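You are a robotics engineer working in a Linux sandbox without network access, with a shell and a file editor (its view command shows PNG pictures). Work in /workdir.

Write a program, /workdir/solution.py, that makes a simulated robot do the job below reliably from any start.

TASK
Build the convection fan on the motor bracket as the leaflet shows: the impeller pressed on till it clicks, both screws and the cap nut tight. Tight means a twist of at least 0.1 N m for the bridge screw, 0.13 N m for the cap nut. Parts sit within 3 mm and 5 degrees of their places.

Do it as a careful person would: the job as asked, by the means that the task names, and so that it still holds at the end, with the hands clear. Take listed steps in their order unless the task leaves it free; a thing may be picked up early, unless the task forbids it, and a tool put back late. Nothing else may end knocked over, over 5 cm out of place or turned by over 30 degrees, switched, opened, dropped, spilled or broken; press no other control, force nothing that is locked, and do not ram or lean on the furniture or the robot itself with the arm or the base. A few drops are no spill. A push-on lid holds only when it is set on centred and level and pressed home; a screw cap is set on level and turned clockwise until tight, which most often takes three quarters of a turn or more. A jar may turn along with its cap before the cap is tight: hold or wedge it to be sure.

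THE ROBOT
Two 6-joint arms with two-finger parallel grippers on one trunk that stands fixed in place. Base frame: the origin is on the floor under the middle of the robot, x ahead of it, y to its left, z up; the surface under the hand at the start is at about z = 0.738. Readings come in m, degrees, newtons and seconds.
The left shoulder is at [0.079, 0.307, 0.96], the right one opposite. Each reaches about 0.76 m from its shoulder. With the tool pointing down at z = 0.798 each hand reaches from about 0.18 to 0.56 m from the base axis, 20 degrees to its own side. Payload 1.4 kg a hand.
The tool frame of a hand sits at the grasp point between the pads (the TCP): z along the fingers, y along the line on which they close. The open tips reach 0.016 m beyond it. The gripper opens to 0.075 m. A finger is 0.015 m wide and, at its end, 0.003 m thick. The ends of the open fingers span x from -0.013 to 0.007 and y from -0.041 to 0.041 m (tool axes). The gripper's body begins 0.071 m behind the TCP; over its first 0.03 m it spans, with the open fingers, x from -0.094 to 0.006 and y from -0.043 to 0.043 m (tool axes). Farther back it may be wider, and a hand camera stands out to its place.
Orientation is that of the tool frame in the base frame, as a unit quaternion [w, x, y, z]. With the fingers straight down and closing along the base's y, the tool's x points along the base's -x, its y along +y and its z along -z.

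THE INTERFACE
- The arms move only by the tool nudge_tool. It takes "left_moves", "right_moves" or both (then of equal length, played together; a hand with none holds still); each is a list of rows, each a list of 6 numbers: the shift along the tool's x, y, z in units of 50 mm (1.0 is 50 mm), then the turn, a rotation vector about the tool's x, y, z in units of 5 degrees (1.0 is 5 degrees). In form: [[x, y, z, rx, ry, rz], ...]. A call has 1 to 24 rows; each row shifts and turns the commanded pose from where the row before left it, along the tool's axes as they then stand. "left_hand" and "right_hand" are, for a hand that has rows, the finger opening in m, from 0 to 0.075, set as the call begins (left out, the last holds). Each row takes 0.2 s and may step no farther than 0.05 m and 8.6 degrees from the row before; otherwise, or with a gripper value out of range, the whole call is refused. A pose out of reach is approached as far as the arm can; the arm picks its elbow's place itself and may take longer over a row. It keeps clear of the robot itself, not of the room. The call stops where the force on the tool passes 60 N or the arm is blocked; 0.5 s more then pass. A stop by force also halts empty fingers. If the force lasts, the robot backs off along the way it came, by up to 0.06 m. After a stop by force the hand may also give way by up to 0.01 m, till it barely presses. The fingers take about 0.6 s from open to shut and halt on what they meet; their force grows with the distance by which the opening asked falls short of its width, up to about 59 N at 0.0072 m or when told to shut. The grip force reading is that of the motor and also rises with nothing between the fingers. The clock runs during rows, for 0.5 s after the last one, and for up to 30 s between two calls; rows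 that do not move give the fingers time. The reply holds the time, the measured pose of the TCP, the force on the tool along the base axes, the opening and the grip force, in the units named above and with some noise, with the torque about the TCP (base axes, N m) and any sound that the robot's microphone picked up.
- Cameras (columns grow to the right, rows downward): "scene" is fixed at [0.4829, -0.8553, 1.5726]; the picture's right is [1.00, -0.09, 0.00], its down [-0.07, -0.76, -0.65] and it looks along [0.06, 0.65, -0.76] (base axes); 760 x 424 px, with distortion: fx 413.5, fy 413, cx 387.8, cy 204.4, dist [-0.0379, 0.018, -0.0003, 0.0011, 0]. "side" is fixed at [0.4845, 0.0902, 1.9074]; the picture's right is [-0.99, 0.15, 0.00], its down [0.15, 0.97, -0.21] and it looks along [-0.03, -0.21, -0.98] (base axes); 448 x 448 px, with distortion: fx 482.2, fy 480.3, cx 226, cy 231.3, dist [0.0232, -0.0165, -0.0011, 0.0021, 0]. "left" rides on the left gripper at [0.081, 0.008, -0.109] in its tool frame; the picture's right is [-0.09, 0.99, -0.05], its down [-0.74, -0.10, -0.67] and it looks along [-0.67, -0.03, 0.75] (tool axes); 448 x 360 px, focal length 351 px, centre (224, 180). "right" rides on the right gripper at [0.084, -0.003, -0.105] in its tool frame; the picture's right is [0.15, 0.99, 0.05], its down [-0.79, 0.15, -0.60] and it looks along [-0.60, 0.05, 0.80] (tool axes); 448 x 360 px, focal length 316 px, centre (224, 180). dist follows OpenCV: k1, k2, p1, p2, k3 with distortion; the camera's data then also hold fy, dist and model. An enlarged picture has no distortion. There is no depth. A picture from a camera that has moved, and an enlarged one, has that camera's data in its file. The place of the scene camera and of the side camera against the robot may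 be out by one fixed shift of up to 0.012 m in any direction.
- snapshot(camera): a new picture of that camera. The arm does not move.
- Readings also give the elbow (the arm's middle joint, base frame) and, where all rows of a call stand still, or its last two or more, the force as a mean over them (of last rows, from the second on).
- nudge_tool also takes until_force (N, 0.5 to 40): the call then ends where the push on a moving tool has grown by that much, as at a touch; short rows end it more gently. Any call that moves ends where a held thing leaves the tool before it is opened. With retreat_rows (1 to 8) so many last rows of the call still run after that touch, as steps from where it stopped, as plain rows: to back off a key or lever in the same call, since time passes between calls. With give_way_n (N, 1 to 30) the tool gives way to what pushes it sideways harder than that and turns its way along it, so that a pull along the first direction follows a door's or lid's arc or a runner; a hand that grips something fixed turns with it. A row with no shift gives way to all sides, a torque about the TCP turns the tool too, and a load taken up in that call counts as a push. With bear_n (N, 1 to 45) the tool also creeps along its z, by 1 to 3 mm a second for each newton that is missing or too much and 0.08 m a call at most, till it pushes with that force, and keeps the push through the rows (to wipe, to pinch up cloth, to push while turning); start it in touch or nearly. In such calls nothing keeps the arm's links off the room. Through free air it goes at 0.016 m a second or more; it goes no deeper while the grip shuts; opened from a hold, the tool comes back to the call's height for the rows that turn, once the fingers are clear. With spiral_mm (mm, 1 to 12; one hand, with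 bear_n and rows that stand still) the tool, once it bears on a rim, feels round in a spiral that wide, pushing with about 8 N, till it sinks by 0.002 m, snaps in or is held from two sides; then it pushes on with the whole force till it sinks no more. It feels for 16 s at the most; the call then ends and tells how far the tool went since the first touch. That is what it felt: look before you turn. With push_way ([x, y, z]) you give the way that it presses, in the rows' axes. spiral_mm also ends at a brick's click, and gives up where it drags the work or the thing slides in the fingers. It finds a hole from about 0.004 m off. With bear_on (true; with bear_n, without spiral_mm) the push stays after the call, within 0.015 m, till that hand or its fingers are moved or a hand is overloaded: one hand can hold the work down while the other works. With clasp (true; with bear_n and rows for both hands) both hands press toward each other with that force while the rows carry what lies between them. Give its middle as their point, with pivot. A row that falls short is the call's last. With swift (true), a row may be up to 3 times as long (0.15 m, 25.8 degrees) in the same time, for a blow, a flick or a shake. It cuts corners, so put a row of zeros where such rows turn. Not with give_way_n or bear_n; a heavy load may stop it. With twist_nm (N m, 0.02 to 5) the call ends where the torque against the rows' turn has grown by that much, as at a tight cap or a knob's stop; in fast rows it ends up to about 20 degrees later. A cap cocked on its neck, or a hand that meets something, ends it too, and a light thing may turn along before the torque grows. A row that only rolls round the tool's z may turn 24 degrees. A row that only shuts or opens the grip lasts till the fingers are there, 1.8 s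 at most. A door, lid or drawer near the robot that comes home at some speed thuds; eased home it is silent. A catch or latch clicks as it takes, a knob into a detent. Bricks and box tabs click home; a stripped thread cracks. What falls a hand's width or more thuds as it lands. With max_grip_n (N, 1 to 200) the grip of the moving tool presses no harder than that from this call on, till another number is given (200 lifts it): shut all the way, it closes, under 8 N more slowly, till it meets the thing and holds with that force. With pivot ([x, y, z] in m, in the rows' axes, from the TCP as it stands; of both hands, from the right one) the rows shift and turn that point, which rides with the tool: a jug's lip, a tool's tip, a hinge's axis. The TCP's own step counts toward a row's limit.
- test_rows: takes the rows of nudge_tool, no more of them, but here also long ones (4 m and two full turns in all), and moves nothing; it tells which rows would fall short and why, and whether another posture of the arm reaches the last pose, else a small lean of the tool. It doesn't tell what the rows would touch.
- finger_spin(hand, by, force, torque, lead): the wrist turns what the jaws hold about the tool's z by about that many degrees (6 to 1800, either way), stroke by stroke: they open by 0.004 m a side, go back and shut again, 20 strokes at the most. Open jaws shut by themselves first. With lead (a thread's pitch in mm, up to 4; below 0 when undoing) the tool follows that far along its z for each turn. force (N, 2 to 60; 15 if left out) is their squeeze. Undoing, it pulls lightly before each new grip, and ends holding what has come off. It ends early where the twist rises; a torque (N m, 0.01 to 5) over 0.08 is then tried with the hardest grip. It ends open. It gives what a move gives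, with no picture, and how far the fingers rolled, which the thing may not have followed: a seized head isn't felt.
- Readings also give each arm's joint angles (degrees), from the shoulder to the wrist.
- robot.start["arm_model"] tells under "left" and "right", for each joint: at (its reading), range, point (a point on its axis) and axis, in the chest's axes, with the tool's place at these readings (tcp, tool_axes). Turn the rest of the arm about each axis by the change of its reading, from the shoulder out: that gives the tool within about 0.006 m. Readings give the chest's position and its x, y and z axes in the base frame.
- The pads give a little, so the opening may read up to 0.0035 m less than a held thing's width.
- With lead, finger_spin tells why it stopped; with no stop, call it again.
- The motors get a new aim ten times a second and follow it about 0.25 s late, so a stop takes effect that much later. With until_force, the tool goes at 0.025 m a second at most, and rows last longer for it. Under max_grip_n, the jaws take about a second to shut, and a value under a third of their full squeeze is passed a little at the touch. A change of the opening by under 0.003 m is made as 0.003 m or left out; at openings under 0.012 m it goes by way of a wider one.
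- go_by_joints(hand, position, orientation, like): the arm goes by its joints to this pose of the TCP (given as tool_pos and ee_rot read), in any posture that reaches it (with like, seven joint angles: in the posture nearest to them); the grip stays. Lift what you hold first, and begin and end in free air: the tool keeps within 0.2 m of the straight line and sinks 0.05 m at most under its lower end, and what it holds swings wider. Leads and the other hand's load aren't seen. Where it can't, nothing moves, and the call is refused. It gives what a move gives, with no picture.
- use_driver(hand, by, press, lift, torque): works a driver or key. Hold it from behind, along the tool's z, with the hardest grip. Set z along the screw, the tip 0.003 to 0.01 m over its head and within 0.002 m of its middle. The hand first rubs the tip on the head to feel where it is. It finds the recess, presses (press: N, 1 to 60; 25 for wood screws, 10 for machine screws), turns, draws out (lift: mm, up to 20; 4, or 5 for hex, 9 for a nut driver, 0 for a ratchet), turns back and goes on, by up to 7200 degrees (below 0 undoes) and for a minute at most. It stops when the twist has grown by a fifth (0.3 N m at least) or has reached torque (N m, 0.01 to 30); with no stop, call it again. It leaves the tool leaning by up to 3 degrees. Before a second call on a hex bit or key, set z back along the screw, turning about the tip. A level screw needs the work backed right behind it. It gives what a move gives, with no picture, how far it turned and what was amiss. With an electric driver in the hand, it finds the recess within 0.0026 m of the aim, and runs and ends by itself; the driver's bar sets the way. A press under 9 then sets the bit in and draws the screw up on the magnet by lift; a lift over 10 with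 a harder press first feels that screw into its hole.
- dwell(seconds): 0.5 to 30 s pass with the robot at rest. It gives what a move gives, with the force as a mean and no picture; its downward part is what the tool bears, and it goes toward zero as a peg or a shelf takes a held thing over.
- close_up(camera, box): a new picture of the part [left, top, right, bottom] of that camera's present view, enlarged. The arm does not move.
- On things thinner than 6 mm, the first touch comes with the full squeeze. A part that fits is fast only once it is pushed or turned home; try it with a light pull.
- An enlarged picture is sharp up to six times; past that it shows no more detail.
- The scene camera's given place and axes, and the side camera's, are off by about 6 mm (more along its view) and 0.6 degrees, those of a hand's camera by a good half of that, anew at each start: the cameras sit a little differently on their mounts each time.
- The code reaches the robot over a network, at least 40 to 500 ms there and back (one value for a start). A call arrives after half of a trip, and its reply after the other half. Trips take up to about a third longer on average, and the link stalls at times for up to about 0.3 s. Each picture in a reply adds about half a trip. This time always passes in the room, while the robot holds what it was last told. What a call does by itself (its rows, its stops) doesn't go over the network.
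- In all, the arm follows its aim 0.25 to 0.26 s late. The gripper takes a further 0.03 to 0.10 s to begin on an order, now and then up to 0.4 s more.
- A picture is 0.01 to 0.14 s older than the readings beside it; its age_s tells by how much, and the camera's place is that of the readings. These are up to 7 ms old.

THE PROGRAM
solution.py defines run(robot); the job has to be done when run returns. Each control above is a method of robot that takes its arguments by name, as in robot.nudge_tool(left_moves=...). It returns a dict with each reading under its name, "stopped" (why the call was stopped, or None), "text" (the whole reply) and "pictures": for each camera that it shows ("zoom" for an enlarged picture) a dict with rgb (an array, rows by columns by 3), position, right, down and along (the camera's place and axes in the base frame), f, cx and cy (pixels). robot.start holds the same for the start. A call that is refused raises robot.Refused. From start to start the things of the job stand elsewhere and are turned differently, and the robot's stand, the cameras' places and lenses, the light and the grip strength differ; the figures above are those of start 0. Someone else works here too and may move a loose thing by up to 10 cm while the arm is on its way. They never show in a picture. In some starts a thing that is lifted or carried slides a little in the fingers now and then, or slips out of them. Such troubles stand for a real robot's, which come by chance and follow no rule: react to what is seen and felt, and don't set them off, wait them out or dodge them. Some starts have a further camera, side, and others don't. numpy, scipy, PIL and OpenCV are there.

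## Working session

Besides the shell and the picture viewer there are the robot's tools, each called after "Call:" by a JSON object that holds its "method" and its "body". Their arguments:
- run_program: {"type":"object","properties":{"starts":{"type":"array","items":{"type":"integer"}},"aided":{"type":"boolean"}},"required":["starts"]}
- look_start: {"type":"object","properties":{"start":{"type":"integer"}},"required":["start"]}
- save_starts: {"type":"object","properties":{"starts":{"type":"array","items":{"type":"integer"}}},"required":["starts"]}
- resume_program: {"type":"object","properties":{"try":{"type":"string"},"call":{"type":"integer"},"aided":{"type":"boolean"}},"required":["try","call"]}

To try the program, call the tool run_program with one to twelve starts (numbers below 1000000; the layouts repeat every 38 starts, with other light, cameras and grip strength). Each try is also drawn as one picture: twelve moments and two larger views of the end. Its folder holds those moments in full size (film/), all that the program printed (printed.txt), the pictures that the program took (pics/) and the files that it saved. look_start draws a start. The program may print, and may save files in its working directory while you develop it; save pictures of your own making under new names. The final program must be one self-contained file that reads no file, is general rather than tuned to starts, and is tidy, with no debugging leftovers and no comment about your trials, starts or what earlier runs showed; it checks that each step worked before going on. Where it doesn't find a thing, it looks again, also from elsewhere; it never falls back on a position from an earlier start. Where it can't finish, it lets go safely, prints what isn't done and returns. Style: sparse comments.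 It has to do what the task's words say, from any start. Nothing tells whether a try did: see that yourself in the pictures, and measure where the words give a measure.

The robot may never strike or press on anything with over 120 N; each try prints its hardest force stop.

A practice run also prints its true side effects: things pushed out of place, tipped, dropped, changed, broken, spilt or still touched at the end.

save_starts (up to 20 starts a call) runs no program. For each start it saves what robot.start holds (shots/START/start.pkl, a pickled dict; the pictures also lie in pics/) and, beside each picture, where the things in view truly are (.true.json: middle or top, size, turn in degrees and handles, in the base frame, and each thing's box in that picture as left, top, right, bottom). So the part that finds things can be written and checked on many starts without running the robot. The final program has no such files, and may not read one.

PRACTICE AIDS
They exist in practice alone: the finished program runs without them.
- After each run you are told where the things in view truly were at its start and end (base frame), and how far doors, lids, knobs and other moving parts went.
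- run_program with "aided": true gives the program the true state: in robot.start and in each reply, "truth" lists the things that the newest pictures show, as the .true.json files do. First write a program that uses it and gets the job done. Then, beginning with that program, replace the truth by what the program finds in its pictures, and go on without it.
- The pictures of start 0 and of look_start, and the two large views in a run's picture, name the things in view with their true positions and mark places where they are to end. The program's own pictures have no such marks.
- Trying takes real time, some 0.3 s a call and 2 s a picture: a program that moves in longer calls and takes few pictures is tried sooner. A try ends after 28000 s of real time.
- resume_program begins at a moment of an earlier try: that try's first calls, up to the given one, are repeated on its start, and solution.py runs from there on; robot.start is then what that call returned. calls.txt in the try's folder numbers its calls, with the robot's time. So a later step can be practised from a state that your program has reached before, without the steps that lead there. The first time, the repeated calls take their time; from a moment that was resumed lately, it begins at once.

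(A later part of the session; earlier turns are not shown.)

```bash
cd /workdir && cat src/k_find.py
```

```text
# ---------------------------------------------------------------- finding things

# Where the hands survey from: the bearing toward the middle, the distance, the height, and the tilt, roll and lean of the tool.
LOOKOUTS = [(-35, 270, 60, 8, 0, 0), (5, 270, 60, 8, 0, 0), (45, 270, 60, 8, 0, 0), (25, 240, 20, 0, 100, 0),
            (45, 420, 85, 24, 100, 0), (5, 450, 85, 27, 100, 0), (5, 450, 85, 24, 100, 30), (45, 450, 85, 24, 100, 30),
            (5, 450, 85, 27, -100, 0), (-30, 420, 85, 24, -100, 0), (-45, 240, 20, 0, -100, 0)]
LARGE = ('bracket', 'stator', 'impeller', 'disc')
# Spots on the flat tops of parts, where a small one may come to lie.
LEDGES = {'bracket': list(itertools.product(range(-64, 65, 32), (-36, 0, 36), [7])),
          'stator': list(itertools.product((-20, 20), (-18, 18), [20])), 'bridge': [(x, 0, 9) for x in (-24, 0, 24)],
          'impeller': [rot(UP * turn)[0] * radius + 2 * UP for radius, step in ((25, 6), (52, 3)) for turn in TURNS[1::step]]}


def attitudes(kind, fallen):
    """How a part may lie, the usual way first."""
    usual = {'screw': LYING['screw'], 'washer': pose(UP * 0.012)}.get(kind, np.eye(4))
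    other = {**LYING, 'washer': np.eye(4), 'screw': pose(UP * 16.4 * MM, rot([np.pi, 0, 0]))}
    capsized = [pose(UP * 15.3 * MM, rot([0, 164 * DEG, 0]))] * (kind == 'nut')
    return [usual, other[kind], *capsized] if fallen and kind in other else [usual]


def core(kind, T):
    """Points well within a part at T."""
    return apply(T, 0.75 * SKINS[kind] + 0.25 * SKINS[kind].mean(0))


def carve(sights, level):
    """The cells of the space over the bench through which no picture shows the bare bench."""
    clear = np.zeros((56, 400, 200), np.uint8)
    for view, C in sights:
        bare = cv2.erode(cv2.medianBlur(view.tones()['bench'].astype(np.uint8), 3), None)
        lens = np.array([[view.f, 0, view.centre[0]], [0, view.f, view.centre[1]], [0, 0, 1]]) @ inv(C)[:3]
        for k, layer in enumerate(clear):
            plane = np.array([[CELL, 0, CORNER[0]], [0, CELL, CORNER[1]], [0, 0, level + k * CELL], [0, 0, 1]])
            layer |= cv2.warpPerspective(bare, lens @ plane, layer.shape[::-1], flags=cv2.WARP_INVERSE_MAP)
    return clear == 0


def opened(mask, *size):
    return cv2.morphologyEx(mask.astype(np.uint8), cv2.MORPH_OPEN, np.ones(size, np.uint8))


def filled(shape, outlines):
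    mask = np.zeros(shape, np.uint8)
    for points in outlines:
        cv2.fillConvexPoly(mask, cv2.convexHull(points.round().clip(-3000, 3000).astype(np.int32)), 1)
    return mask


def in_reach(points):
    return (points[:, 0] > 0.17) & (np.hypot(points[:, 0] - 0.08, abs(points[:, 1]) - 0.2) < 0.75)


class Finder(Fitter):
    """Surveys the bench and finds parts by their colours and edges."""

    def __init__(self, robot):
        super().__init__(robot)
        self.fresh, self.doubts, self.last_seen, self.lax = {}, Counter(), {}, False

    def candidates(self, view, tones, kind, attitude):
        """Poses at which a part could lie, by the colours alone, each with a score."""
        C, (points, names) = view.frame.pose(), probes(kind, attitude[2, :3])
        points = apply(attitude, points)
        middle = points.mean(0)
        size = norm(points - middle, axis=1).max()
        step = max(2, int(0.3 * min(size, 2.2 * points.std(0)[:2].min()) * view.f / (C[2, 3] - self.level())))
        pixels = np.mgrid[4:view.size[0] - 4:step, 4:view.size[1] - 4:step].reshape(2, -1).T
        rays = np.column_stack([(pixels - view.centre) / view.f, np.ones(len(pixels))]) @ C[:3, :3].T
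        spots = C[:3, 3] + rays * (self.level() + middle[2] - C[2, 3]) / np.minimum(rays[:, 2:], -0.05)
        spots = spots[in_reach(spots) & (self.shore is None or self.inland(spots + [CELL, 0, 0]) > 0)]
        circle = np.column_stack([np.cos(TURNS), np.sin(TURNS), 0 * TURNS])
        spots = spots[tone_share(view, tones, spots[:, None] + circle[::2] * 0.4 * size, names[:12]) > 0.2]
        if len(spots):
            spots = spots[~self.hider(view)(apply(inv(C), spots))]
        period = SYMMETRY.get(kind, 0) if abs(attitude[2, 2]) > 0.9 else 2 * np.pi
        turns = np.arange(0, period if period > 3 else 1e-3, 30 * DEG if size < 0.02 else 15 * DEG)
        scores = np.zeros((len(turns), len(spots)))
        for row, turn in zip(scores, turns):
            offsets = (points - middle) @ rot(UP * turn).T
            row += tone_share(view, tones, spots[:, None] + offsets, names)
            row -= 0.6 * tone_share(view, tones, spots[:, None] + offsets * 2.4, names)
        bare = tone_share(view, tones, spots[:, None] + circle * (1.4 * size + 6 * MM), 'bench')
        score = scores.max(0) + np.minimum(bare - 0.4, 0.3 * (bare - 0.4))
        found = []
        while len(found) < 4 and score.max(initial=0) > 0.42:
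            k = score.argmax()
            found.append((score[k], yawed(turns[scores[:, k].argmax()], spots[k]) @ pose(-middle) @ attitude))
            score[norm(spots - spots[k], axis=1) < 1.5 * size] = 0
        return found

    def overlap(self, points, things, exact=False):
        """The share of the points that lie within things, or within their hulls."""
        inside = 0
        for thing in things:
            solids = [shape for shape in thing.shapes if shape.solid] if exact else [Hull(thing.skin / MM)]
            inside += np.min([solid.distance(apply(inv(thing.pose()), points)) for solid in solids], 0) < 0
        return np.mean(inside)

    def likeness(self, view, kind, T, ledge, least):
        """The fit of a part some millimetres off T, its merit, and whether its edges and its colours are there."""
        thing = self.add(kind, T, np.zeros(6))
        thing.fix(view.frame, T)
        errors = deviations(7 + 50 * thing.size, 1, 1, 5) if ledge else deviations(2 + 50 * thing.size, 3, 1, 5)
        fit = self.compare(view, thing, thing.doubt(errors, pivot=thing.middle), np.pi)
        self.forget(thing)
        if fit:
            T, toned = view.frame.pose() @ fit.T, colour(view, kind, fit.T, self.lax or fit.score > 0.8) > 0.55 or kind in LARGE
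            borne = not ledge or self.overlap(apply(T, thing.middle) - np.outer(np.arange(14) * MM, UP), [ledge], True)
            say('confirm', view.cam, kind, T[:3, 3] / MM, f'{fit.score:.2f} {fit.share:.2f} {fit.count} {toned} {self.overlap(core(kind, T), self.things, ledge):.2f}', borne); DBG(view, thing, fit)
            if fit.good(least) and toned and borne and self.overlap(core(kind, T), self.things, ledge) < 0.2:
                return fit, fit.score * min(fit.share, 0.7) - 0.002 * fit.strain, fit.share > min(0.7, 1.5 - fit.score)
        return fit, 0, False

    def confirm(self, camera, kind, T, ledge=None, least=0.55):
        """Takes an enlarged picture of a candidate, and adds the part in the attitude that matches best.

        Where a ledge is named, T is no more than a spot on that part."""
        thing = self.add(kind, T, np.zeros(6))
        centre = thing.place(thing.middle)
        self.forget(thing)
        floor, margin, fallen = (T[2, 3], 0.023, True) if ledge else (self.level(), 0.01, kind in self.last_seen)
        crowded = not ledge and self.overlap(core(kind, T), self.things) > 0.4
        view, found = None if crowded else self.zoom(camera, centre, 1.3 * thing.size + margin), [(None, 0, False, None)]
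        for attitude in attitudes(kind, fallen)[bool(ledge) and kind == 'washer':] if view else []:
            ray, middle = centre - view.frame.place(), apply(attitude, thing.middle)
            guess = pose(centre + ray * (floor + middle[2] - centre[2]) / ray[2] - middle) @ attitude
            found.append((*self.likeness(view, kind, guess, ledge, least), attitude))
        fit, _, there, attitude = max(found, key=lambda entry: entry[1])
        if there:
            T = view.frame.pose() @ fit.T @ inv(attitude)
            thing = self.add(kind, yawed(yaw_of(T), [*T[:2, 3], floor]) @ attitude,
                             deviations(100, 4 if fallen and not ledge else 0.1, 0.1, 20), ledge)
            self.take(view, thing, fit)
            self.fresh[thing] = camera if camera in self.fixed else None
            say('FOUND', kind, thing.place(thing.middle) / MM, round(thing.pose()[2, 2], 1), ledge and ledge.kind, tr(kind))
            if kind == 'washer' and attitude[2, 3] and not self.known('rest'):
                self.fresh[self.add('rest', pose([*thing.place()[:2], self.level()]), deviations(4, 0.1, 0.1, 5))] = None
            self.unchart(self.things[-1])
        return there

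    def unchart(self, thing):
        """A part that was missed at first may stand in the map as clutter."""
        points = thing.points()
        near = cKDTree(points[:, :2]).query(self.clutter[:, :2])[0] < 0.012
        if self.shore is not None and thing.kind not in self.last_seen:
            self.clutter = self.clutter[~near]

    def known(self, kind):
        return [thing for thing in self.things if thing.kind == kind]

    def missing(self):
        return PARTS - Counter(thing.kind for thing in self.things)

    def spot(self, camera, view):
        """Looks for all missing parts in a picture."""
        outlines = [view.pixels(apply(inv(view.frame.pose()) @ thing.pose(), shape.skin(5 * MM)))
                    for thing in self.things for shape in thing.shapes if shape.solid and thing.kind != 'rest']
        known = cv2.dilate(filled(view.rgb.shape[:2], [u for u in outlines if view.inside(u, -20).any()]), None) > 0
        tones = {tone: mask | known if tone == 'bench' else mask & ~known for tone, mask in view.tones(self.lax).items()}
        for kind in [kind for kind in self.missing() if all(self.blur(view, twin) < 0.012 for twin in self.known(kind))]:
            found = [entry for attitude in attitudes(kind, kind == 'rotor' and kind in self.last_seen)
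                     for entry in self.candidates(view, tones, kind, attitude)]
            for _, T in sorted(found, key=lambda entry: -entry[0])[:self.missing()[kind] + 2]:
                if self.missing()[kind]:
                    say('cand', kind, T[:3, 3] / MM)
                    self.confirm(camera, kind, T)

    def shows(self, view, thing):
        points = apply(inv(view.frame.pose()) @ thing.pose(), thing.skin[::1 + len(thing.skin) // 60])
        return np.mean(view.inside(view.pixels(points), 8) & ~self.hider(view, thing)(points))

    def blur(self, view, thing):
        return np.trace(self.belief.relation(view.frame, thing)[1][:3, :3]) ** 0.5

    def scan(self, camera, view):
        """Gets its bearings from the large known things, checks fresh finds from this side, and looks for more."""
        large = [thing for thing in self.things if thing.size > 0.025 and thing.kind != 'rest' and self.shows(view, thing) > 0.4]
        for thing in sorted(large, key=lambda thing: -thing.size):
            self.measure(view, thing, least=0.55)
        for thing in [thing for thing in self.things if self.fresh.get(thing, camera) != camera]:
            if self.shows(view, thing) < 0.7 or self.blur(view, thing) > 0.015:
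                continue
            close = self.zoom(camera, thing.place(thing.middle), 1.3 * thing.size + 0.01)
            if self.measure(close, thing, thing.doubt(deviations(1, 0, 0, 3), pivot=thing.middle), 0.5, np.pi):
                del self.fresh[thing]
            elif self.shows(view, thing) > 0.9:
                say('unconfirmed', thing.kind, camera)
                self.doubts[thing] += 1
                if self.doubts[thing] > 2:
                    self.forget(thing)
        for first, second in itertools.combinations(self.things, 2):
            if first.kind == second.kind and norm(first.place(first.middle) - second.place(second.middle)) < 8 * MM:
                self.forget(second)
        self.spot(camera, view)
        view.maps.clear()

    def visit(self, arm, inward, radius, height, tilt, roll, lean):
        heading = inward * arm.mirror * DEG
        axes = hand_axes(heading, tilt * DEG, lean * arm.mirror * DEG) @ rot(UP * roll * arm.mirror * DEG)
        self.travel(arm, pose(arm.base + rot(UP * heading) @ [radius, 0, height] * MM, axes), 0.075)

    def fixed_views(self, points, radius):
        for arm in self.arms:
            self.park(arm)
        for camera, point in itertools.product(self.fixed, points):
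            view = self.zoom(camera, np.array([*point[:2], self.level()]), radius)
            if view:
                yield camera, view

    def close_views(self, points):
        for point in points:
            arm = self.peer(np.array([*point[:2], self.level()]))
            if arm:
                yield arm.side, self.shoot(arm.side)

    def wide_views(self):
        for arm in self.arms:
            yield from self.fixed_views([(0.5, -0.1), (0.5, 0.2), (0.5, -0.4)], 0.2)
            for stop in LOOKOUTS:
                with suppress(Blocked):
                    self.visit(arm, *stop)
                    view = self.shoot(arm.side)
                    self.measure_fingers(arm, view)
                    yield arm.side, view

    def search_ledges(self, kind):
        """Looks for a small part on top of the flat ones, from two sides; a screw shows but faintly on them."""
        ledges = [thing for thing in self.things if thing.kind in LEDGES and kind not in (*LARGE, 'rotor')]
        ledges.sort(key=lambda ledge: norm(ledge.place() - self.last_seen.get(kind, 0)))
        for least, ledge in itertools.product((0.55, 0.42 if kind == 'screw' else 0.55), ledges):
            arm = self.peer(ledge.place(np.mean(LEDGES[ledge.kind], 0) * MM))
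            view = arm and self.shoot(arm.side)
            if self.measure(view, ledge, ledge.doubt(deviations(3, 0, 0, 3), pivot=ledge.middle)):
                spots = ledge.place(np.array(LEDGES[ledge.kind]) * MM)
                hidden = self.hider(view)(apply(inv(view.frame.pose()), spots + UP * 5 * MM))
                if any(self.confirm(arm.side, kind, pose(spot), ledge, least) for spot in spots[~hidden]):
                    thing = self.things[-1]
                    if any(self.look(eye, thing, least=0.38) for eye in self.vantages(None, thing.place())):
                        return True
                    self.forget(thing)
        return False

    def verify(self, thing):
        """Keeps a find only if a hand's camera sees it too, from a safe distance."""
        with suppress(Lost):
            self.examine(None, thing)
            return True
        say('NOT VERIFIED', thing.kind)
        self.forget(thing)
        return False

    def search(self, kind, thorough=True):
        """Looks for one more part of a kind: where it was last, on other parts and, if thorough, all over the bench."""
        count, near = len(self.known(kind)), [self.last_seen[kind]] if kind in self.last_seen else []
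        grid = np.array([(x, y) for y in np.arange(-0.54, 0.5, 0.14) for x in (0.28, 0.45, 0.62)])
        grid = grid[self.inland(grid + [0.05, 0]) > 0] + np.random.default_rng(len(self.eyes)).uniform(-1, 1, 2) * [0.03, 0.07]

        def tour(*views):
            for camera, view in itertools.chain(*views):
                self.scan(camera, view)
                if any([self.verify(thing) for thing in self.known(kind)[count:]]):
                    return True
            return False
        say('SEARCH', kind, near, thorough, tr(kind))
        found = (tour(self.close_views(near * 2), self.fixed_views(near, 0.16)) or self.search_ledges(kind)
                 or thorough and tour(self.wide_views() if near or self.lax else [], self.close_views(grid)))
        self.lax ^= thorough and not found
        return found

    def regain(self):
        """Finds where the fan stands, after something may have pushed it. Tells whether it was seen."""
        bracket, near = self.mounted['bracket'], next((arm for arm in self.arms if not arm.parked), None)
        riders = [thing for thing in self.things if thing.parent is bracket]
        for shift, turn in ((4, 0), (20, 35 * DEG), (45, np.pi)):
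            for camera in itertools.chain((arm.side for arm in self.vantages(near, bracket.place())), self.fixed):
                view = self.zoom(camera, bracket.place(UP * 0.04), 0.074 + 2 * shift * MM)
                if self.measure(view, bracket, bracket.doubt(deviations(shift, 0, 0, 3)), 0.43, turn, riders=riders):
                    self.measure_others(view, bracket.place(), 0.13, None)
                    return True
        return False

    def register(self, view, C):
        """The pose, near C, from which an earlier picture shows the things where they are now known to be."""
        kept = self.belief.x.copy(), self.belief.P.copy()
        self.belief.P *= 0.01
        view.frame = Frame(self.belief, None, C, deviations(3, 3, 0.4, 0.4))
        for thing in sorted(self.things, key=lambda thing: -thing.size):
            if self.shows(view, thing) > 0.5:
                self.measure(view, thing, least=0.55)
        C = view.frame.pose()
        self.belief.x, self.belief.P = kept
        view.maps.clear()
        return C

    def chart(self, solid):
        """Maps the bench's outline, and all that stands on it besides the parts."""
        _, labels, stats, _ = cv2.connectedComponentsWithStats(opened(~solid[0], 5, 5))
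        top = filled(labels.shape, [np.argwhere(labels == 1 + stats[1:, cv2.CC_STAT_AREA].argmax())[:, ::-1]])
        self.shore = cv2.distanceTransform(top, cv2.DIST_L2, 5) * CELL
        known = cv2.dilate(filled(top.shape, [cells(thing.points()) for thing in self.things]), None)
        foot = solid[0] & (self.shore > 2 * CELL) & (known == 0)
        leaflets = opened(foot, 5, 5) & cv2.dilate(opened(foot, 41, 13), np.ones((9, 25), np.uint8))
        blobs = cv2.connectedComponents(opened(foot & (leaflets == 0), 3, 3))[1]
        blocks = np.isin(blobs, blobs[(blobs > 0) & (self.shore > 0.03)])  # slivers along the edge are unseen bench
        heights = blocks * np.maximum(solid.cumprod(0, np.uint8).sum(0, int), 61 * (
            (solid[32:54].mean(0) > 0.9) & solid[:15].all(0)))  # a driver's handle stands out over its shaft
        heights = np.where(leaflets, np.minimum(1.9 * leaflets.cumsum(1), 66), heights)  # leaflets lean back
        x, y = np.meshgrid(*(CORNER[k] + CELL * np.arange(top.shape[1 - k]) for k in (0, 1)))
        beyond = cv2.distanceTransform(1 - top, cv2.DIST_L2, 5) * CELL
        heights[(abs(beyond - 0.06) < CELL / 2) & (y < -0.4) & (x > 0.4)] = 50  # the next table
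        body = np.arange(67)[:, None, None] < heights
        k, j, i = np.nonzero(body & ~binary_erosion(body, border_value=1))
        points = np.column_stack([x[j, i], y[j, i], self.level() + (k + 0.5) * CELL])
        self.clutter = points[in_reach(points)]

    def survey(self):
        sights, arms = [], {arm.side: arm for arm in self.arms}
        for arm in self.arms:
            arm.relax()
        for camera, view in self.wide_views():
            self.scan(camera, view)
            sights.append((view, arms.get(camera), arms[camera].q if camera in arms else None))
        for frame in [self.top] + self.known('bracket'):  # from here on, the map is held to these two
            now = self.belief.x[frame.own]
            self.belief.learn(lambda: self.belief.x[frame.own] - now, frame.own, np.diag(deviations(0.2, 0.2, 1, 0.2) ** -2))
        self.chart(carve([(view, self.register(view, arm.pose(q) @ arm.camera.local() if arm else view.frame.pose()))
                          for view, arm, q in sights], self.level()))
```

```bash
cd /workdir && cat src/l_job.py
```

```text
# ---------------------------------------------------------------- the job

PLATE = np.array([0.08, 0.055])
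DETOUR = {'rotor': 3.5, 'impeller': 2.5}


class Builder(Finder):
    """Goes through the leaflet, and finds a way on when a step goes wrong."""

    def __init__(self, robot):
        super().__init__(robot)
        self.seats, self.site, self.builder, self.touched = leaflet(), None, None, False
        self.bad_sites, self.prepared, self.sought = [], set(), set()

    def loose(self, kind=None):
        seated = [seat.part for seat in self.seats]
        return [thing for thing in self.things
                if thing not in seated and thing.kind not in ('bracket', 'rest') and kind in (None, thing.kind)]

    def carrier(self):
        return next((arm for arm in self.arms if arm.held), None)

    def outlook(self, thing):
        """A plan for a part as the fan will stand when its turn comes."""
        turn = max(k for k, seat in enumerate(self.seats) if seat.kind == thing.kind)
        earlier = [('bracket', np.zeros(3))] + [(seat.kind, seat.place) for seat in self.seats[:turn] if seat.kind != thing.kind]
        gone = [other for other in self.things if other.kind in dict(earlier)]
        return Plan(self, thing, self.seats[turn].target(self.site), gone,
                    [apply(self.site, SKINS[kind] + place) for kind, place in earlier])

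    def shift(self, thing, later, limit=np.inf, depth=0):
        """Moves a part to a handier place, or first what is in its way. Tells whether anything was moved."""
        plan = Plan(self, thing, None)
        holds = plan.some_holds()
        least = holds[0].cost if holds else np.inf
        if limit > 7 and least > 5 and self.unblock(thing, depth):
            return True
        if (not holds or least > 6.5 and thing.size < 0.02) and depth == 0 and thing.parent is self.top and any(
                self.draw(thing, brush) for brush in ([0] if holds else [0, 0.04, 0.06])):
            return True
        _, hold, T = plan.halfway(holds, later, self.builder, limit)
        say('halfway', thing.kind, len(holds), _, limit)
        if hold:
            self.pick(hold)
            self.set_down(hold.arm, T)
        return hold is not None

    def unblock(self, thing, depth=0):
        """Moves one of the parts away that leave the fingers no room at this one."""
        tree = cKDTree(thing.points())
        gaps = {other: tree.query(other.points())[0].min() for other in self.loose() if other is not thing}
        near = [other for other in sorted(gaps, key=gaps.get)[:4] if gaps[other] < 0.15 and depth < 2]
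        for group in itertools.chain(*(itertools.combinations(near, n) for n in (1, 2))):
            holds = Plan(self, thing, None, group).some_holds()
            if holds and holds[0].cost < 4.5 and any(self.shift(other, self.outlook(other), depth=depth + 1) for other in group):
                return True
        return False

    def dislodge(self, thing):
        """Looks again at a part that no plan can take, and every other time slides it a little, if it is small."""
        self.examine(None, thing)
        self.doubts[thing] += 1
        if self.doubts[thing] % 2 == 0 and thing.parent is self.top and thing.size < 0.02:
            self.draw(thing, 0)

    def put_aside(self, arm):
        thing, hold = arm.held, arm.hold
        plan = Plan(self, thing, None)
        hold.grip, hold.space, hold.cost = inv(thing.local()), plan.spaces[arm], 0
        T = self.site if thing.kind == 'bracket' else plan.halfway([hold], self.outlook(thing), self.builder)[2]
        self.set_down(arm, plan.anyhow(hold) if T is None else T)

    def sites(self, bracket):
        """Poses for the bracket at which one arm can build the fan and the other can help, the best first."""
        parts = [(thing, thing.points()[::1 + len(thing.skin) // 60, :2]) for thing in self.loose()]
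        fixed = np.vstack([self.clutter] + [rest.points() for rest in self.known('rest')])
        low, tall = (cKDTree(np.vstack([fixed[fixed[:, 2] > self.level() + z, :2], [9, 9]])) for z in (0, 0.11))
        plate = np.array(list(itertools.product(*(np.linspace(-half, half, 9) for half in PLATE), [0])))

        def cost(T, arm, moved):
            place, floor = T[:2, 3], apply(T, plate)[:, :2]
            helper = norm(place - arm.partner.base[:2])
            total = ((max(abs(norm(place - arm.base[:2]) - 0.38) - 0.025, 0) / 0.014) ** 2 + (max(helper - 0.42, 0) / 0.13) ** 2
                     + (wrap(yaw_of(T) - bearing(place - arm.base[:2]) - np.pi / 2, np.pi) / (18 * DEG)) ** 2
                     + 150 * max(0.17 - tall.query(place)[0], 0) + 100 * max(helper - 0.66, 0))
            if total > 9 or moved and (low.query(floor)[0].min() < 0.014 or self.inland(floor).min() < 6 * MM):
                return np.inf
            for thing, points in parts:
                total += 0.5 * DETOUR.get(thing.kind, 2) * (
                    (moved and (abs((points - place) @ T[:2, :2]) - PLATE).max(1).min() < 0.012)
                    or 0.5 * (helper > 0.44 and norm(points[0] - arm.base[:2]) > 0.6))
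            return total + moved * (1.5 + 2 * norm(place - bracket.place()[:2]))
        options = [(bracket.pose(), arm, False) for arm in self.arms]
        for arm, radius, inward, askew in itertools.product(
                self.arms, np.arange(0.33, 0.44, 0.01), np.arange(0, 66, 1.5) * DEG, np.arange(-30, 31, 10) * DEG):
            heading = inward * arm.mirror
            place = (arm.base + rot(UP * heading)[:, 0] * radius)[:2]
            options.append((yawed(heading + np.pi / 2 + askew, [*place, self.level()]), arm, True))
        costs = [cost(*option) for option in options]
        for k in np.argsort(costs):
            if costs[k] < np.inf and all(norm(options[k][0][:2, 3] - bad) > 0.025 for bad in self.bad_sites * options[k][2]):
                say('site', costs[k], costs[:2], options[k][0][:2, 3], yaw_of(options[k][0]) / DEG, options[k][1].side, options[k][2])
                yield options[k]

    def place_bracket(self):
        """One move toward having the bracket where the arms can work on it. Tells when it is there."""
        if self.carrier():
            return self.put_aside(self.carrier())
        if not self.known('bracket') and not self.search('bracket'):
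            raise Trouble('the bracket is not to be found')
        bracket = self.mounted['bracket'] = self.known('bracket')[0]
        for self.site, self.builder, moved in itertools.islice(self.sites(bracket), 12):
            if not moved:
                self.examine(None, bracket)
                return True
            gaps = {thing: (abs(apply(inv(self.site), thing.points())[:, :2]) - PLATE).max(1).min() for thing in self.loose()}
            crowd = [thing for thing in gaps if gaps[thing] < 7 * MM]
            target = Target([self.site, self.site @ yawed(np.pi)])
            hold = Plan(self, bracket, target, crowd).direct(bracket.pose(), 9)[1]
            if hold and not crowd:
                self.site = target.best(hold.space, hold.grip, hold.width)[1]
                self.pick(hold)
                return self.set_down(hold.arm, self.site)
            if hold and any(self.shift(thing, self.outlook(thing)) for thing in crowd):
                return False
            if not Plan(self, bracket, None).some_holds() and self.unblock(bracket):
                return False
            self.bad_sites.append(self.site[:2, 3])
        raise Trouble('the bracket cannot be brought within reach')

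    def prepare(self):
        """Moves one part that the growing fan would put out of reach. Tells when there is none."""
        if self.carrier():
            return self.put_aside(self.carrier())
        for thing in [thing for thing in self.loose() if thing not in self.prepared]:
            later = self.outlook(thing)
            if thing.parent is not self.top and self.shift(thing, later):
                return False
            if later.direct(thing.pose(), 4)[1] is None:
                costs = [min([hold.cost for hold in plan.some_holds()], default=HOPELESS)
                         for plan in (Plan(self, thing, None), later)]
                say('prepare', thing.kind, costs)
                if costs[1] >= min(costs[0] + 1.5, HOPELESS) and self.shift(thing, later):
                    return False
            self.prepared.add(thing)
        return True

    def fill(self, seat):
        """One move toward having the part in its seat. Tells when it is there."""
        arm, self.site = self.carrier(), self.mounted['bracket'].pose()
        self.touched = bool(arm or seat.part)
        if arm:
            _, goal, short = seat.target(self.site).best(Space(self, arm), inv(arm.held.local()), arm.hold.width, 2)
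            arm.hold.tries += 1
            if arm.held.kind != seat.kind or goal is None or arm.hold.blind or arm.hold.tries > 2 + (seat.kind != 'screw'):
                return self.put_aside(arm)
            self.mount(arm, seat, goal, short)
        elif not seat.part:
            if not self.loose(seat.kind) and not self.search(seat.kind):
                raise Trouble(f'the {seat.kind} is not to be found')
            plans = [Plan(self, thing, seat.target(self.site)) for thing in self.loose(seat.kind)]
            plans = [plan for plan in plans if plan.thing.parent is not self.top] or plans
            options = sorted(((*plan.direct(plan.thing.pose(), HOPELESS), plan) for plan in plans), key=lambda option: option[0])
            cost, hold, _ = options[0]
            say('PLAN', seat.kind, cost)
            if not any(cost > 3 and self.shift(plan.thing, plan, cost - DETOUR.get(seat.kind, 2)) for _, _, plan in options):
                if hold is None:
                    self.dislodge(plans[0].thing)
                    raise Trouble(f'the {seat.kind} cannot be taken where it lies')
                self.pick(hold)
        else:
            if seat.kind in THREADS:
                self.tighten(seat, self.builder.partner)
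                print(f'The {seat.kind} is turned home, with a twist of {max(seat.twists[-8:]):.2f} N m.')
            seat.done = True
        return seat.done

    def lose(self, thing):
        self.last_seen[thing.kind] = thing.place(thing.middle)
        self.things.remove(thing)
        self.sought.discard(thing.kind)
        for seat in self.seats:
            if seat.part is thing:
                seat.clear()

    def recover(self, trouble):
        """Takes stock after a trouble: what has left the fingers or its place has to be found anew."""
        lost, begun = getattr(trouble, 'thing', None), self.seats[0].part is not None
        for arm in self.arms:
            self.belief.fade(arm.offset, 1, np.eye(6) * (0.15 * DEG) ** 2)
            if arm.held:
                arm.read(self.robot.dwell(seconds=1.0))
            if arm.holding() and arm.held is lost:
                arm.hold.blind, lost = True, None
            elif arm.held and not arm.holding():
                lost, arm.held = arm.held, None
                arm.drag.carry(0)
        if lost in self.things and not (begun and lost.kind == 'bracket'):
            self.lose(lost)
        for arm in sorted(self.arms, key=lambda arm: arm.busy):
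            if not arm.parked:
                arm.relax()
                if arm.shut and not arm.held:
                    arm.grip(arm.width + 9 * MM)
                with suppress(Hindered):
                    self.withdraw(arm, 0.05 * arm.busy, 0.03 * self.touched)
                arm.busy = False
                if arm.partner.busy:
                    self.park(arm)
        if self.touched and not self.regain() and not self.carrier():
            raise Trouble('the fan cannot be made out')

    def gather(self):
        """Searches once for each part that has gone missing, so that the hands know what lies where."""
        for kind in [kind for kind in self.missing() if kind not in self.sought]:
            self.sought.add(kind)
            while self.missing()[kind] and self.search(kind, kind not in self.last_seen):
                pass

    def persist(self, move, *arguments):
        """Repeats a move until it tells that its goal is reached."""
        troubles, pending = [], None
        for _ in range(40):
            try:
                CHECKPOINT(self, pending)
                if pending:
                    self.recover(pending)
                    pending = None
                if not self.carrier() and move != self.finish:
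                    self.gather()
                if move(*arguments):
                    return
            except (Trouble, self.robot.Refused) as trouble:
                say('TROUBLE', trouble, tr(getattr(getattr(trouble, 'thing', None), 'kind', None)))
                pending = trouble
                troubles.append(str(trouble))
                if troubles.count(str(trouble)) > 8:
                    raise
                print(f'Trying again: {trouble}.')
        raise Trouble('too many moves were in vain')

    def build(self):
        if self.shore is None:
            self.survey()
        if not self.seats[0].part:
            self.persist(self.place_bracket)
            self.persist(self.prepare)
        for seat in self.seats:
            if not seat.done:
                self.persist(self.fill, seat)

    def finish(self):
        """Sets down what is still held and takes the hands away."""
        if self.carrier():
            return self.put_aside(self.carrier())
        for arm in sorted(self.arms, key=lambda arm: arm.busy):
            self.park(arm)
        return True


def run(robot):
    builder = Builder(robot)
    try:
        builder.build()
        print('The fan is built.')
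    except Exception as trouble:
        print(f'Stopped: {trouble}. Not done:', ', '.join(seat.kind for seat in builder.seats if not seat.done))
    try:
        builder.persist(builder.finish)
    except (Trouble, robot.Refused) as trouble:
        print(f'The hands could not be taken clear: {trouble}')
```

```bash
cd /workdir && sed -n 308,405p src/j_skills.py; sed -n 600,690p src/j_skills.py
```

```text
        self.examine(arm, thing, 11)
        return True


def plumb(point, turn):
    """The tool's pose with the fingers straight down and their tips at a point."""
    return pose(point, hand_axes(turn)) @ pose(-TIP)


class Spinner:
    """Turns a screw or the nut with the fingers, stroke by stroke."""

    def __init__(self, arm, seat, spot, turns, opening):
        self.arm, self.seat, self.spot, self.turns, self.opening = arm, seat, spot, turns, opening
        self.shift, self.idle = np.zeros(3), [0.04] * 4

    def route(self):
        return [self.arm.joints(plumb(self.spot + self.shift, turn)) for turn in self.turns]

    def twist(self):
        return self.arm.torque - np.mean(self.idle)

    def holding(self):
        """Whether the part is between the jaws. If so, it has drawn them toward its axis, and the strokes follow."""
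        T, held = self.arm.pose(), self.arm.width > self.opening - 0.014
        pull = T[:2, 1] * (T[:2, 1] @ (apply(T, TIP) - self.spot - self.shift)[:2])
        self.shift[:2] = np.clip(self.shift[:2] + 0.5 * held * pull, -4 * MM, 4 * MM)
        return held

    def regrip(self, route):
        arm = self.arm
        if len(self.idle) % 4 == 0:
            arm.relax()
        arm.grip(self.opening, 1)
        arm.follow([q for q in route[:0:-1] if q[5] < arm.q[5]] + route[:1], rest=0, free=False)
        self.idle.append(-arm.torque)
        arm.trim(TIP, np.append((self.spot + self.shift)[:2], apply(arm.pose(), TIP)[2]), 1.3 * MM, lower=False, tries=2)
        arm.grip(0, 2)
        say('regrip', apply(inv(arm.pose()), self.spot + self.shift) / MM, self.shift / MM, round(arm.width / MM, 1), arm.reply[arm.side + '_grasp_force'])
        if not self.holding():
            raise Trouble('the fingers find nothing to turn')

    def dragged(self):
        """Whether the twist has been enough to push the whole fan aside."""
        return norm((apply(self.arm.pose(), TIP) - self.spot - self.shift)[:2]) > 9 * MM

    def stroke(self, wary=False, **stop):
        """Turns once through the sector; if wary, bit by bit. Tells whether the twist has risen."""
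        arm, start, route = self.arm, self.arm.q[5], self.route()
        for part in np.array_split(route, len(route) // 3 if wary else 1):
            risen = not arm.follow(list(part), rest=0, free=False, **stop) or self.twist() > 0.16 or self.dragged()
            if risen:
                break
        self.seat.turned += arm.q[5] - start
        say('stroke', not risen, round((arm.q[5] - start) / DEG), round(self.seat.turned / TURN, 2), (apply(arm.pose(), TIP) - self.spot) / MM, round(arm.width / MM, 1), arm.torque, rel(self.seat.part), tr('rotor')[:1] and tr('rotor')[0][1], tr('bracket'))
        return self.holding() and risen

    def drive_screw(self):
        """Turns until the twist has been ample for some strokes; the fingers may slip before it is felt."""
        seat, work = self.seat, 0
        last = max(6.2 * TURN, seat.turned + TURN)
        while work < 0.33 and seat.turned < last and len(self.idle) < 80:
            self.regrip(self.route())
            before = seat.turned
            if self.stroke() and seat.turned < 3.3 * TURN and len(self.turns) > 9:
                self.turns = self.turns[:-1]  # so early, it is the hand that meets something
            work = max(work + (seat.turned - before) * (min(self.twist(), 0.19) - 0.06), 0) * (seat.turned > 4.7 * TURN)
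            self.shift[2] = np.clip(self.shift[2] - 0.5 * (apply(self.arm.pose(), TIP) - self.spot)[2], -2 * MM, 2 * MM)
            seat.twists.append(self.twist())
            seat.felt |= work > 0.08

    def drive_nut(self):
        """Turns until the twist stops the hand, and then tries in small steps whether the nut stands an ample twist."""
        seat, firm = self.seat, 0
        last = max(8 * TURN, seat.turned + 1.5 * TURN)
        while firm < 2 and seat.turned < last and len(self.idle) < 60:
            self.regrip(self.route())
            late = seat.turned > 3.5 * TURN
            if self.stroke(late, twist_nm=0.14 if late else 0.25):
                firm += 2 if late and self.dragged() else self.firmness()
            seat.twists.append(self.twist())
        seat.felt |= firm > 0

    def firmness(self):
        stops, twists = self.route()[max(len(self.turns) // 2 - 3, 0):][:7], []
        self.regrip(stops)
        for q in [q for pair in zip(stops, stops[1:]) for q in np.linspace(*pair, 3)[1:]]:
            self.arm.follow([q], free=False)
            twists.append(self.twist())
            say('prove', twists[-1], rel(self.seat.part), tr('rotor')[:1] and tr('rotor')[0][1], tr('impeller'))
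            if twists[-1] > 0.21 or self.dragged():
                return 2
        return int(np.mean(twists[-4:]) > 0.12)


class Fitter(Hands):
    """Threads parts on to the fan, presses them home and turns them tight."""

        return False

    def review(self, camera, shift=3):
        """Measures the whole fan anew, in case it has shifted on the bench by some millimetres."""
        bracket = self.mounted['bracket']
        view = self.zoom(camera, bracket.place(UP * 0.04), 0.074 + 2 * shift * MM)
        seen = self.measure(view, bracket, bracket.doubt(deviations(shift, 0, 0, 3)), 0.5, 2 * (shift - 3) * DEG)
        for impeller in [thing for thing in self.things if thing.kind == 'impeller' and thing.parent is bracket and not seen]:
            bracket.loosen(bracket.doubt(deviations(shift / 2, 0, 0, 1)))  # the impeller hides the rest
            seen = self.measure(view, impeller, impeller.doubt(deviations(0.3, 0.5, 0.3, 4)), 0.5, np.pi)
        self.measure_others(view, bracket.place(), 0.13, bracket)
        return seen

    def sector(self, arm, thing, tool, width):
        """The longest run of clockwise turns about a part through which the hand can take this pose."""
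        space, axis = Space(self, arm, [thing]), thing.place()

        def free(turn):
            T = yawed(turn, axis) @ pose(-axis) @ tool
            q = arm.joints(T)
            return slack(q) > 2 * DEG and min(space.hand_room(T, width, apply(T, TIP)[2] + 4 * MM), space.link_room(q)) > 3 * MM
        turns = arm.joints(tool)[5] - np.arange(-112, 113, 8) * DEG
        return max((list(run) for good, run in itertools.groupby(turns, free) if good), key=len, default=[])

    def tighten(self, seat, helper):
        """Turns a screw or the nut until it is felt to be tight and is not seen to stand proud."""
        if seat.felt and (not self.proud(None, seat) or seat.rounds > 2):
            return
        arm = self.spin(seat, helper)
        proud = self.proud(arm, seat)
        if proud and seat.awry and not seat.felt and seat.rounds > 1 and seat.part.local()[2, 3] > seat.place[2] - 2 * MM:
            seat.clear()
            raise Trouble(f'the {seat.kind} has not taken the thread')
        if proud is not False or not seat.felt and seat.rounds < 2:
            raise Trouble(f'the {seat.kind} is not tight yet')
        if not seat.felt:
            print(f'The {seat.kind} is down, but the fingers slip on it before the full twist is felt.')
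        if arm.partner.busy:
            self.park(arm)
            self.withdraw(arm.partner, 0.05)

    def proud(self, arm, seat):
        """Whether a threaded part stands higher than a tight one; None if it cannot be made out."""
        tight = THREADS[seat.kind][0]
        self.assume(seat.part, [seat.place[0], 0, tight], 0, 1.5)
        self.mounted['bridge'].loosen(self.mounted['bridge'].doubt(deviations(0.5, 0.3, 0.3, 1)))
        with suppress(Lost):
            return not self.seated(arm, seat.part, tight + 2.5 * MM, 4)
        return None

    def spin(self, seat, helper):
        """Turns a threaded part, while the other hand holds against it. Gives the arm that did it."""
        thing, bracket, (tight, level) = seat.part, self.mounted['bracket'], THREADS[seat.kind]
        opening, spot = (GRIPS[thing.kind][0].width + 9) * MM, np.array([seat.place[0], 0, level])

        def at(turn, lift=0.0):
            return plumb(bracket.place(spot + UP * lift), turn)
        seat.tries += 1
        if seat.kind == 'nut':
            self.wedge(helper)
        turns, arm = max(((self.sector(arm, thing, at(0), opening), arm) for arm in self.arms if not arm.busy),
                         key=lambda pair: len(pair[0]) - 4 * (pair[1] is helper))
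        if seat.kind == 'screw' and turns and seat.tries < 4:
            with suppress(Blocked):
                self.steady(arm.partner, [arm.surface(arm.joints(at(turn))) for turn in np.linspace(turns[0], turns[-1], 4)])
                turns = self.sector(arm, thing, at(0), opening)
        if len(turns) < 4:
            raise Trouble(f'there is no room to turn the {thing.kind}')
        spare = min(2 * (seat.tries - seat.rounds - (len(turns) < 20)), len(turns) // 4)
        turns, middle = turns[spare:len(turns) - spare], turns[len(turns) // 2]
        say('TIGHTEN', arm.side, turns[0] / DEG, turns[-1] / DEG)
        wide = opening + 6 * MM * (seat.awry and not seat.turned)
        self.travel(arm, at(middle, 0.027), wide)
        if seat.turned:
            self.assume(thing, [seat.place[0], 0, np.interp(seat.turned, (0, 5 * TURN), (seat.place[2], tight))], 0, 1.5)
        self.review(arm.side)
        if not self.look(arm, thing, thing.doubt(deviations(0.3, 3, 1, 5)), np.pi) and seat.tries > 1 and not seat.felt:
            self.seated(None, thing, np.inf, 3)
            self.travel(arm, at(middle, 0.027), wide)
        arm.go(at(middle), 4 * MM)
        if wide > opening:
            arm.grip(0, 2)
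        spinner = Spinner(arm, seat, bracket.place(spot), turns, opening)
        (spinner.drive_nut if seat.kind == 'nut' else spinner.drive_screw)()
        seat.rounds += 1
        arm.grip(opening, 1)
        arm.rise(0.027, 5 * MM)
        return arm

    def steady(self, arm, swept):
        """Holds the bracket down by its plate, clear of the points that the other arm will sweep."""
```

```bash
cd /workdir && grep -n -E "SEARCH|FOUND|NOT VERIFIED|VERIFIED|SURVEY|MISSING|missing" runs/056_start214/log.txt | cut -c1-200 | head -80; grep -n -E "screw" runs/056_start214/log.txt | sed -n 1,60p | cut -c1-180
```

```text
4:#6 FOUND bracket [653.06  42.23 770.4 ] 1.0 None [([658, 49, 774], -66.0, 0)]
8:#7 FOUND impeller [ 549.23 -219.96  747.74] 1.0 None [([556, -213, 754], -36.0, 0)]
12:#8 FOUND stator [566.62 196.18 753.9 ] 1.0 None [([571, 201, 760], -69.0, 0)]
16:#9 FOUND disc [450.56 -29.67 745.38] 1.0 None [([455, -24, 751], -2.0, 0)]
32:#13 FOUND nut [ 579.3  -377.95  745.37] 1.0 None [([584, -373, 754], 122.0, 0)]
36:#14 FOUND washer [492.45 135.53 753.35] 1.0 None [([497, 141, 761], -126.0, 0)]
40:#15 FOUND long spacer [656.51 -83.11 747.4 ] 1.0 None [([661, -78, 753], -180.0, 0), ([562, 300, 753], 79.0, 0)]
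59:#21 FOUND bush [541.02  26.47 744.65] 1.0 None [([546, 32, 751], -91.0, 0)]
88:#30 FOUND bridge [495.66  28.23 743.79] 1.0 None [([501, 32, 750], -50.0, 0)]
98:#33 FOUND long spacer [556.22 296.88 747.35] 1.0 None [([661, -78, 753], -180.0, 0), ([562, 300, 753], 79.0, 0)]
102:#34 FOUND short spacer [411.23 197.44 745.39] 1.0 None [([417, 201, 751], 79.0, 0), ([694, -331, 751], 94.0, 0)]
113:#37 FOUND collar [524.13 379.73 745.46] 1.0 None [([530, 382, 751], 129.0, 0)]
118:#38 FOUND screw [458.16  83.1  743.99] 0.2 None [([464, 87, 749], 75.0, 76), ([683, 297, 749], 47.0, 76)]
130:#42 FOUND short spacer [ 691.02 -333.34  745.4 ] 1.0 None [([417, 201, 751], 79.0, 0), ([694, -331, 751], 94.0, 0)]
151:#51 FOUND rotor [415.99  34.31 801.11] 1.0 None [([419, 40, 805], 137.0, 0)]
180:#62 FOUND screw [339.99 154.41 746.24] 0.2 None [([464, 87, 749], 75.0, 76), ([683, 297, 749], 47.0, 76)]
324:#120 FOUND screw [344.61 158.75 748.54] 0.2 None [([464, 87, 749], 75.0, 76), ([683, 297, 749], 47.0, 76)]
675:#173 SEARCH screw [array([0.34, 0.15, 0.75])] False [([464, 87, 749], 75.0, 76), ([683, 297, 749], 47.0, 76)]
709:#185 FOUND screw [343.28 159.42 747.03] 0.2 None [([464, 87, 749], 75.0, 76), ([683, 297, 749], 47.0, 76)]
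996:#406 SEARCH stator [array([0.59, 0.23, 1.04])] False [([572, 213, 760], -72.0, 0)]
1000:#409 FOUND stator [565.94 213.74 755.04] 1.0 None [([572, 213, 760], -72.0, 0)]
1149:#511 SEARCH short spacer [array([ 0.7 , -0.33,  0.75])] False [([427, 219, 794], 114.0, 0), ([755, -341, 751], -99.0, 0)]
1155:#514 FOUND short spacer [ 755.39 -344.01  749.26] 1.0 None [([427, 219, 794], 114.0, 0), ([755, -341, 751], -99.0, 0)]
1612:#879 SEARCH screw [array([0.33, 0.17, 0.74])] False [([427, 220, 804], 79.0, 0), ([683, 297, 749], 47.0, 76)]
1654:#892 FOUND screw [342.04 159.8  747.2 ] 0.2 None [([427, 220, 804], 79.0, 0), ([683, 297, 749], 47.0, 76)]
1659:#897 NOT VERIFIED screw
1822:#960 FOUND screw [424.05 218.75 813.54] -1.0 bridge [([427, 220, 804], 79.0, 0), ([683, 297, 749], 47.0, 76)]
69:#24 cand screw [532.06  24.25 741.85]
70:#24 cand screw [516.23  -6.24 741.85]
71:#25    fit scene screw score 0.34 n 106 share 1.00 strain 3.9 d [ 3.4   7.25 -0.24] [ -0.64  -1.66 -49.07]
72:#25 confirm scene screw [515.53   8.11 741.6 ] 0.34 1.00 106 True 0.00 True
73:#25 cand screw [469.33  49.33 741.85]
74:#26    fit scene screw score 0.29 n 95 share 1.00 strain 2.0 d [ 5.19 -6.39  0.84] [ 0.06 -0.09 42.54]
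75:#26 confirm scene screw [473.42  47.04 742.68] 0.29 1.00 95 True 0.00 True
76:#26 cand screw [414.21  44.28 741.85]
77:#27    fit scene screw score 0.32 n 97 share 1.00 strain 3.7 d [7.4  4.38 0.66] [ -0.17  -0.25 -94.7 ]
78:#27 confirm scene screw [420.51  44.56 742.51] 0.32 1.00 97 True 0.00 True
114:#37 cand screw [522.09 370.53 741.91]
115:#37 cand screw [463.29  74.49 741.91]
116:#38    fit scene screw score 0.75 n 92 share 1.00 strain 1.2 d [11.5  -5.51 -1.11] [  0.79  -0.47 120.92]
117:#38 confirm scene screw [462.49  76.08 740.79] 0.75 1.00 92 True 0.00 True
118:#38 FOUND screw [458.16  83.1  743.99] 0.2 None [([464, 87, 749], 75.0, 76), ([683, 297, 749], 47.0, 76)]
119:#38 cand screw [429.45  44.77 741.91]
120:#39    fit scene screw score 0.36 n 97 share 1.00 strain 4.9 d [-3.8  -4.57 -0.41] [-0.14  1.07 14.66]
121:#39 confirm scene screw [417.45  32.01 741.53] 0.36 1.00 97 True 0.00 True
122:#39 cand screw [756.87 342.79 741.91]
123:#40    fit scene screw score 0.30 n 92 share 1.00 strain 6.2 d [  9.38 -11.69  -1.13] [ -1.71   1.34 103.06]
124:#40 confirm scene screw [762.13 338.19 740.82] 0.30 1.00 92 True 0.00 True
143:#49    fit side screw score 0.57 n 83 share 1.00 strain 6.0 d [-0.01 -0.1  -0.71] [-0.06 -0.01  0.06]
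144:#49    fit side screw score 0.59 n 83 share 1.00 strain 0.2 d [ 0.49  0.07 -0.06] [0.   0.   0.51]
152:#51 cand screw [385.53   2.34 744.62]
153:#52    fit side screw score 0.48 n 88 share 1.00 strain 10.3 d [ 8.71 -5.27  4.7 ] [  0.93  -0.2  146.5 ]
154:#52 confirm side screw [378.94   1.17 749.32] 0.48 1.00 88 False 0.00 True
155:#52 cand screw [395.81 -44.24 744.62]
156:#53    fit side screw score 0.32 n 81 share 1.00 strain 5.7 d [9.1  3.   0.77] [  0.27   0.31 -86.  ]
157:#53 confirm side screw [396.71 -49.44 745.39] 0.32 1.00 81 False 0.00 True
158:#53 cand screw [371.62  49.45 744.62]
159:#54    fit side screw score 0.29 n 84 share 1.00 strain 5.5 d [21.35  0.21 -2.82] [ -0.51   0.04 177.18]
160:#54 confirm side screw [384.77  41.46 741.8 ] 0.29 1.00 84 False 0.00 True
174:#60 cand screw [385.87   0.87 744.21]
175:#61    fit side screw score 0.48 n 89 share 1.00 strain 7.4 d [10.01 -1.99  3.21] [  0.45  -0.05 145.12]
176:#61 confirm side screw [380.59   2.98 747.42] 0.48 1.00 89 False 0.00 True
177:#61 cand screw [344.1  161.44 744.21]
178:#62    fit side screw score 0.62 n 87 share 1.00 strain 2.3 d [11.59  7.51 -0.26] [   1.17    0.75 -115.34]
179:#62 confirm side screw [343.38 161.85 743.94] 0.62 1.00 87 True 0.00 True
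180:#62 FOUND screw [339.99 154.41 746.24] 0.2 None [([464, 87, 749], 75.0, 76), ([683, 297, 749], 47.0, 76)]
190:#70    fit left screw score 0.11 n 187 share 1.00 strain 0.1 d [-0.   -0.05 -0.03] [ 0.01 -0.    0.1 ]
191:#70    fit left screw score 0.17 n 157 share 1.00 strain 0.9 d [  0.56 -14.89  -0.03] [   0.     -0.   -119.66]
192:#70 unconfirmed screw left
209:#79    fit left screw score 0.14 n 140 share 1.00 strain 0.7 d [-0.15 -0.01 -0.04] [-0.01 -0.01  0.05]
210:#79    fit left screw score 0.19 n 143 share 1.00 strain 4.6 d [-5.75 -0.59 -0.04] [-0.   -0.   29.38]
211:#79 unconfirmed screw left
228:#89    fit left screw score 0.10 n 157 share 1.00 strain 0.2 d [-0.07  0.04  0.06] [0.   0.   0.12]
229:#89    fit left screw score 0.26 n 130 share 1.00 strain 1.3 d [-11.44 -12.18   0.05] [  0.    -0.01 149.26]
230:#89 unconfirmed screw left
231:#89 cand screw [340.32 138.69 746.1 ]
232:#90    fit left screw score 0.30 n 168 share 1.00 strain 1.7 d [8.34 7.17 0.03] [ -0.57  -0.78 -76.62]
233:#90 confirm left screw [347.56 149.96 746.13] 0.30 1.00 168 True 0.00 True
234:#90 cand screw [339.41 194.33 746.1 ]
235:#91    fit left screw score 0.25 n 102 share 0.68 strain 2.4 d [ 11.99 -11.26   0.72] [  0.09  -0.08 105.65]
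236:#91 confirm left screw [343.21 174.87 746.82] 0.25 0.68 102 True 0.00 True
237:#91 cand screw [781.67 174.51 746.1 ]
238:#92    fit left screw score 0.26 n 77 share 0.66 strain 2.6 d [12.27 -9.85  2.63] [ -0.77   0.58 106.14]
239:#92 confirm left screw [789.84 157.56 748.73] 0.26 0.66 77 True 0.00 True
243:#94 cand screw [783.58 156.84 746.04]
244:#95    fit left screw score 0.36 n 66 share 1.00 strain 0.8 d [13.35 -6.53 -0.25] [ -0.55   0.34 118.23]
245:#95 confirm left screw [792.84 157.41 745.79] 0.36 1.00 66 True 0.00 True
```

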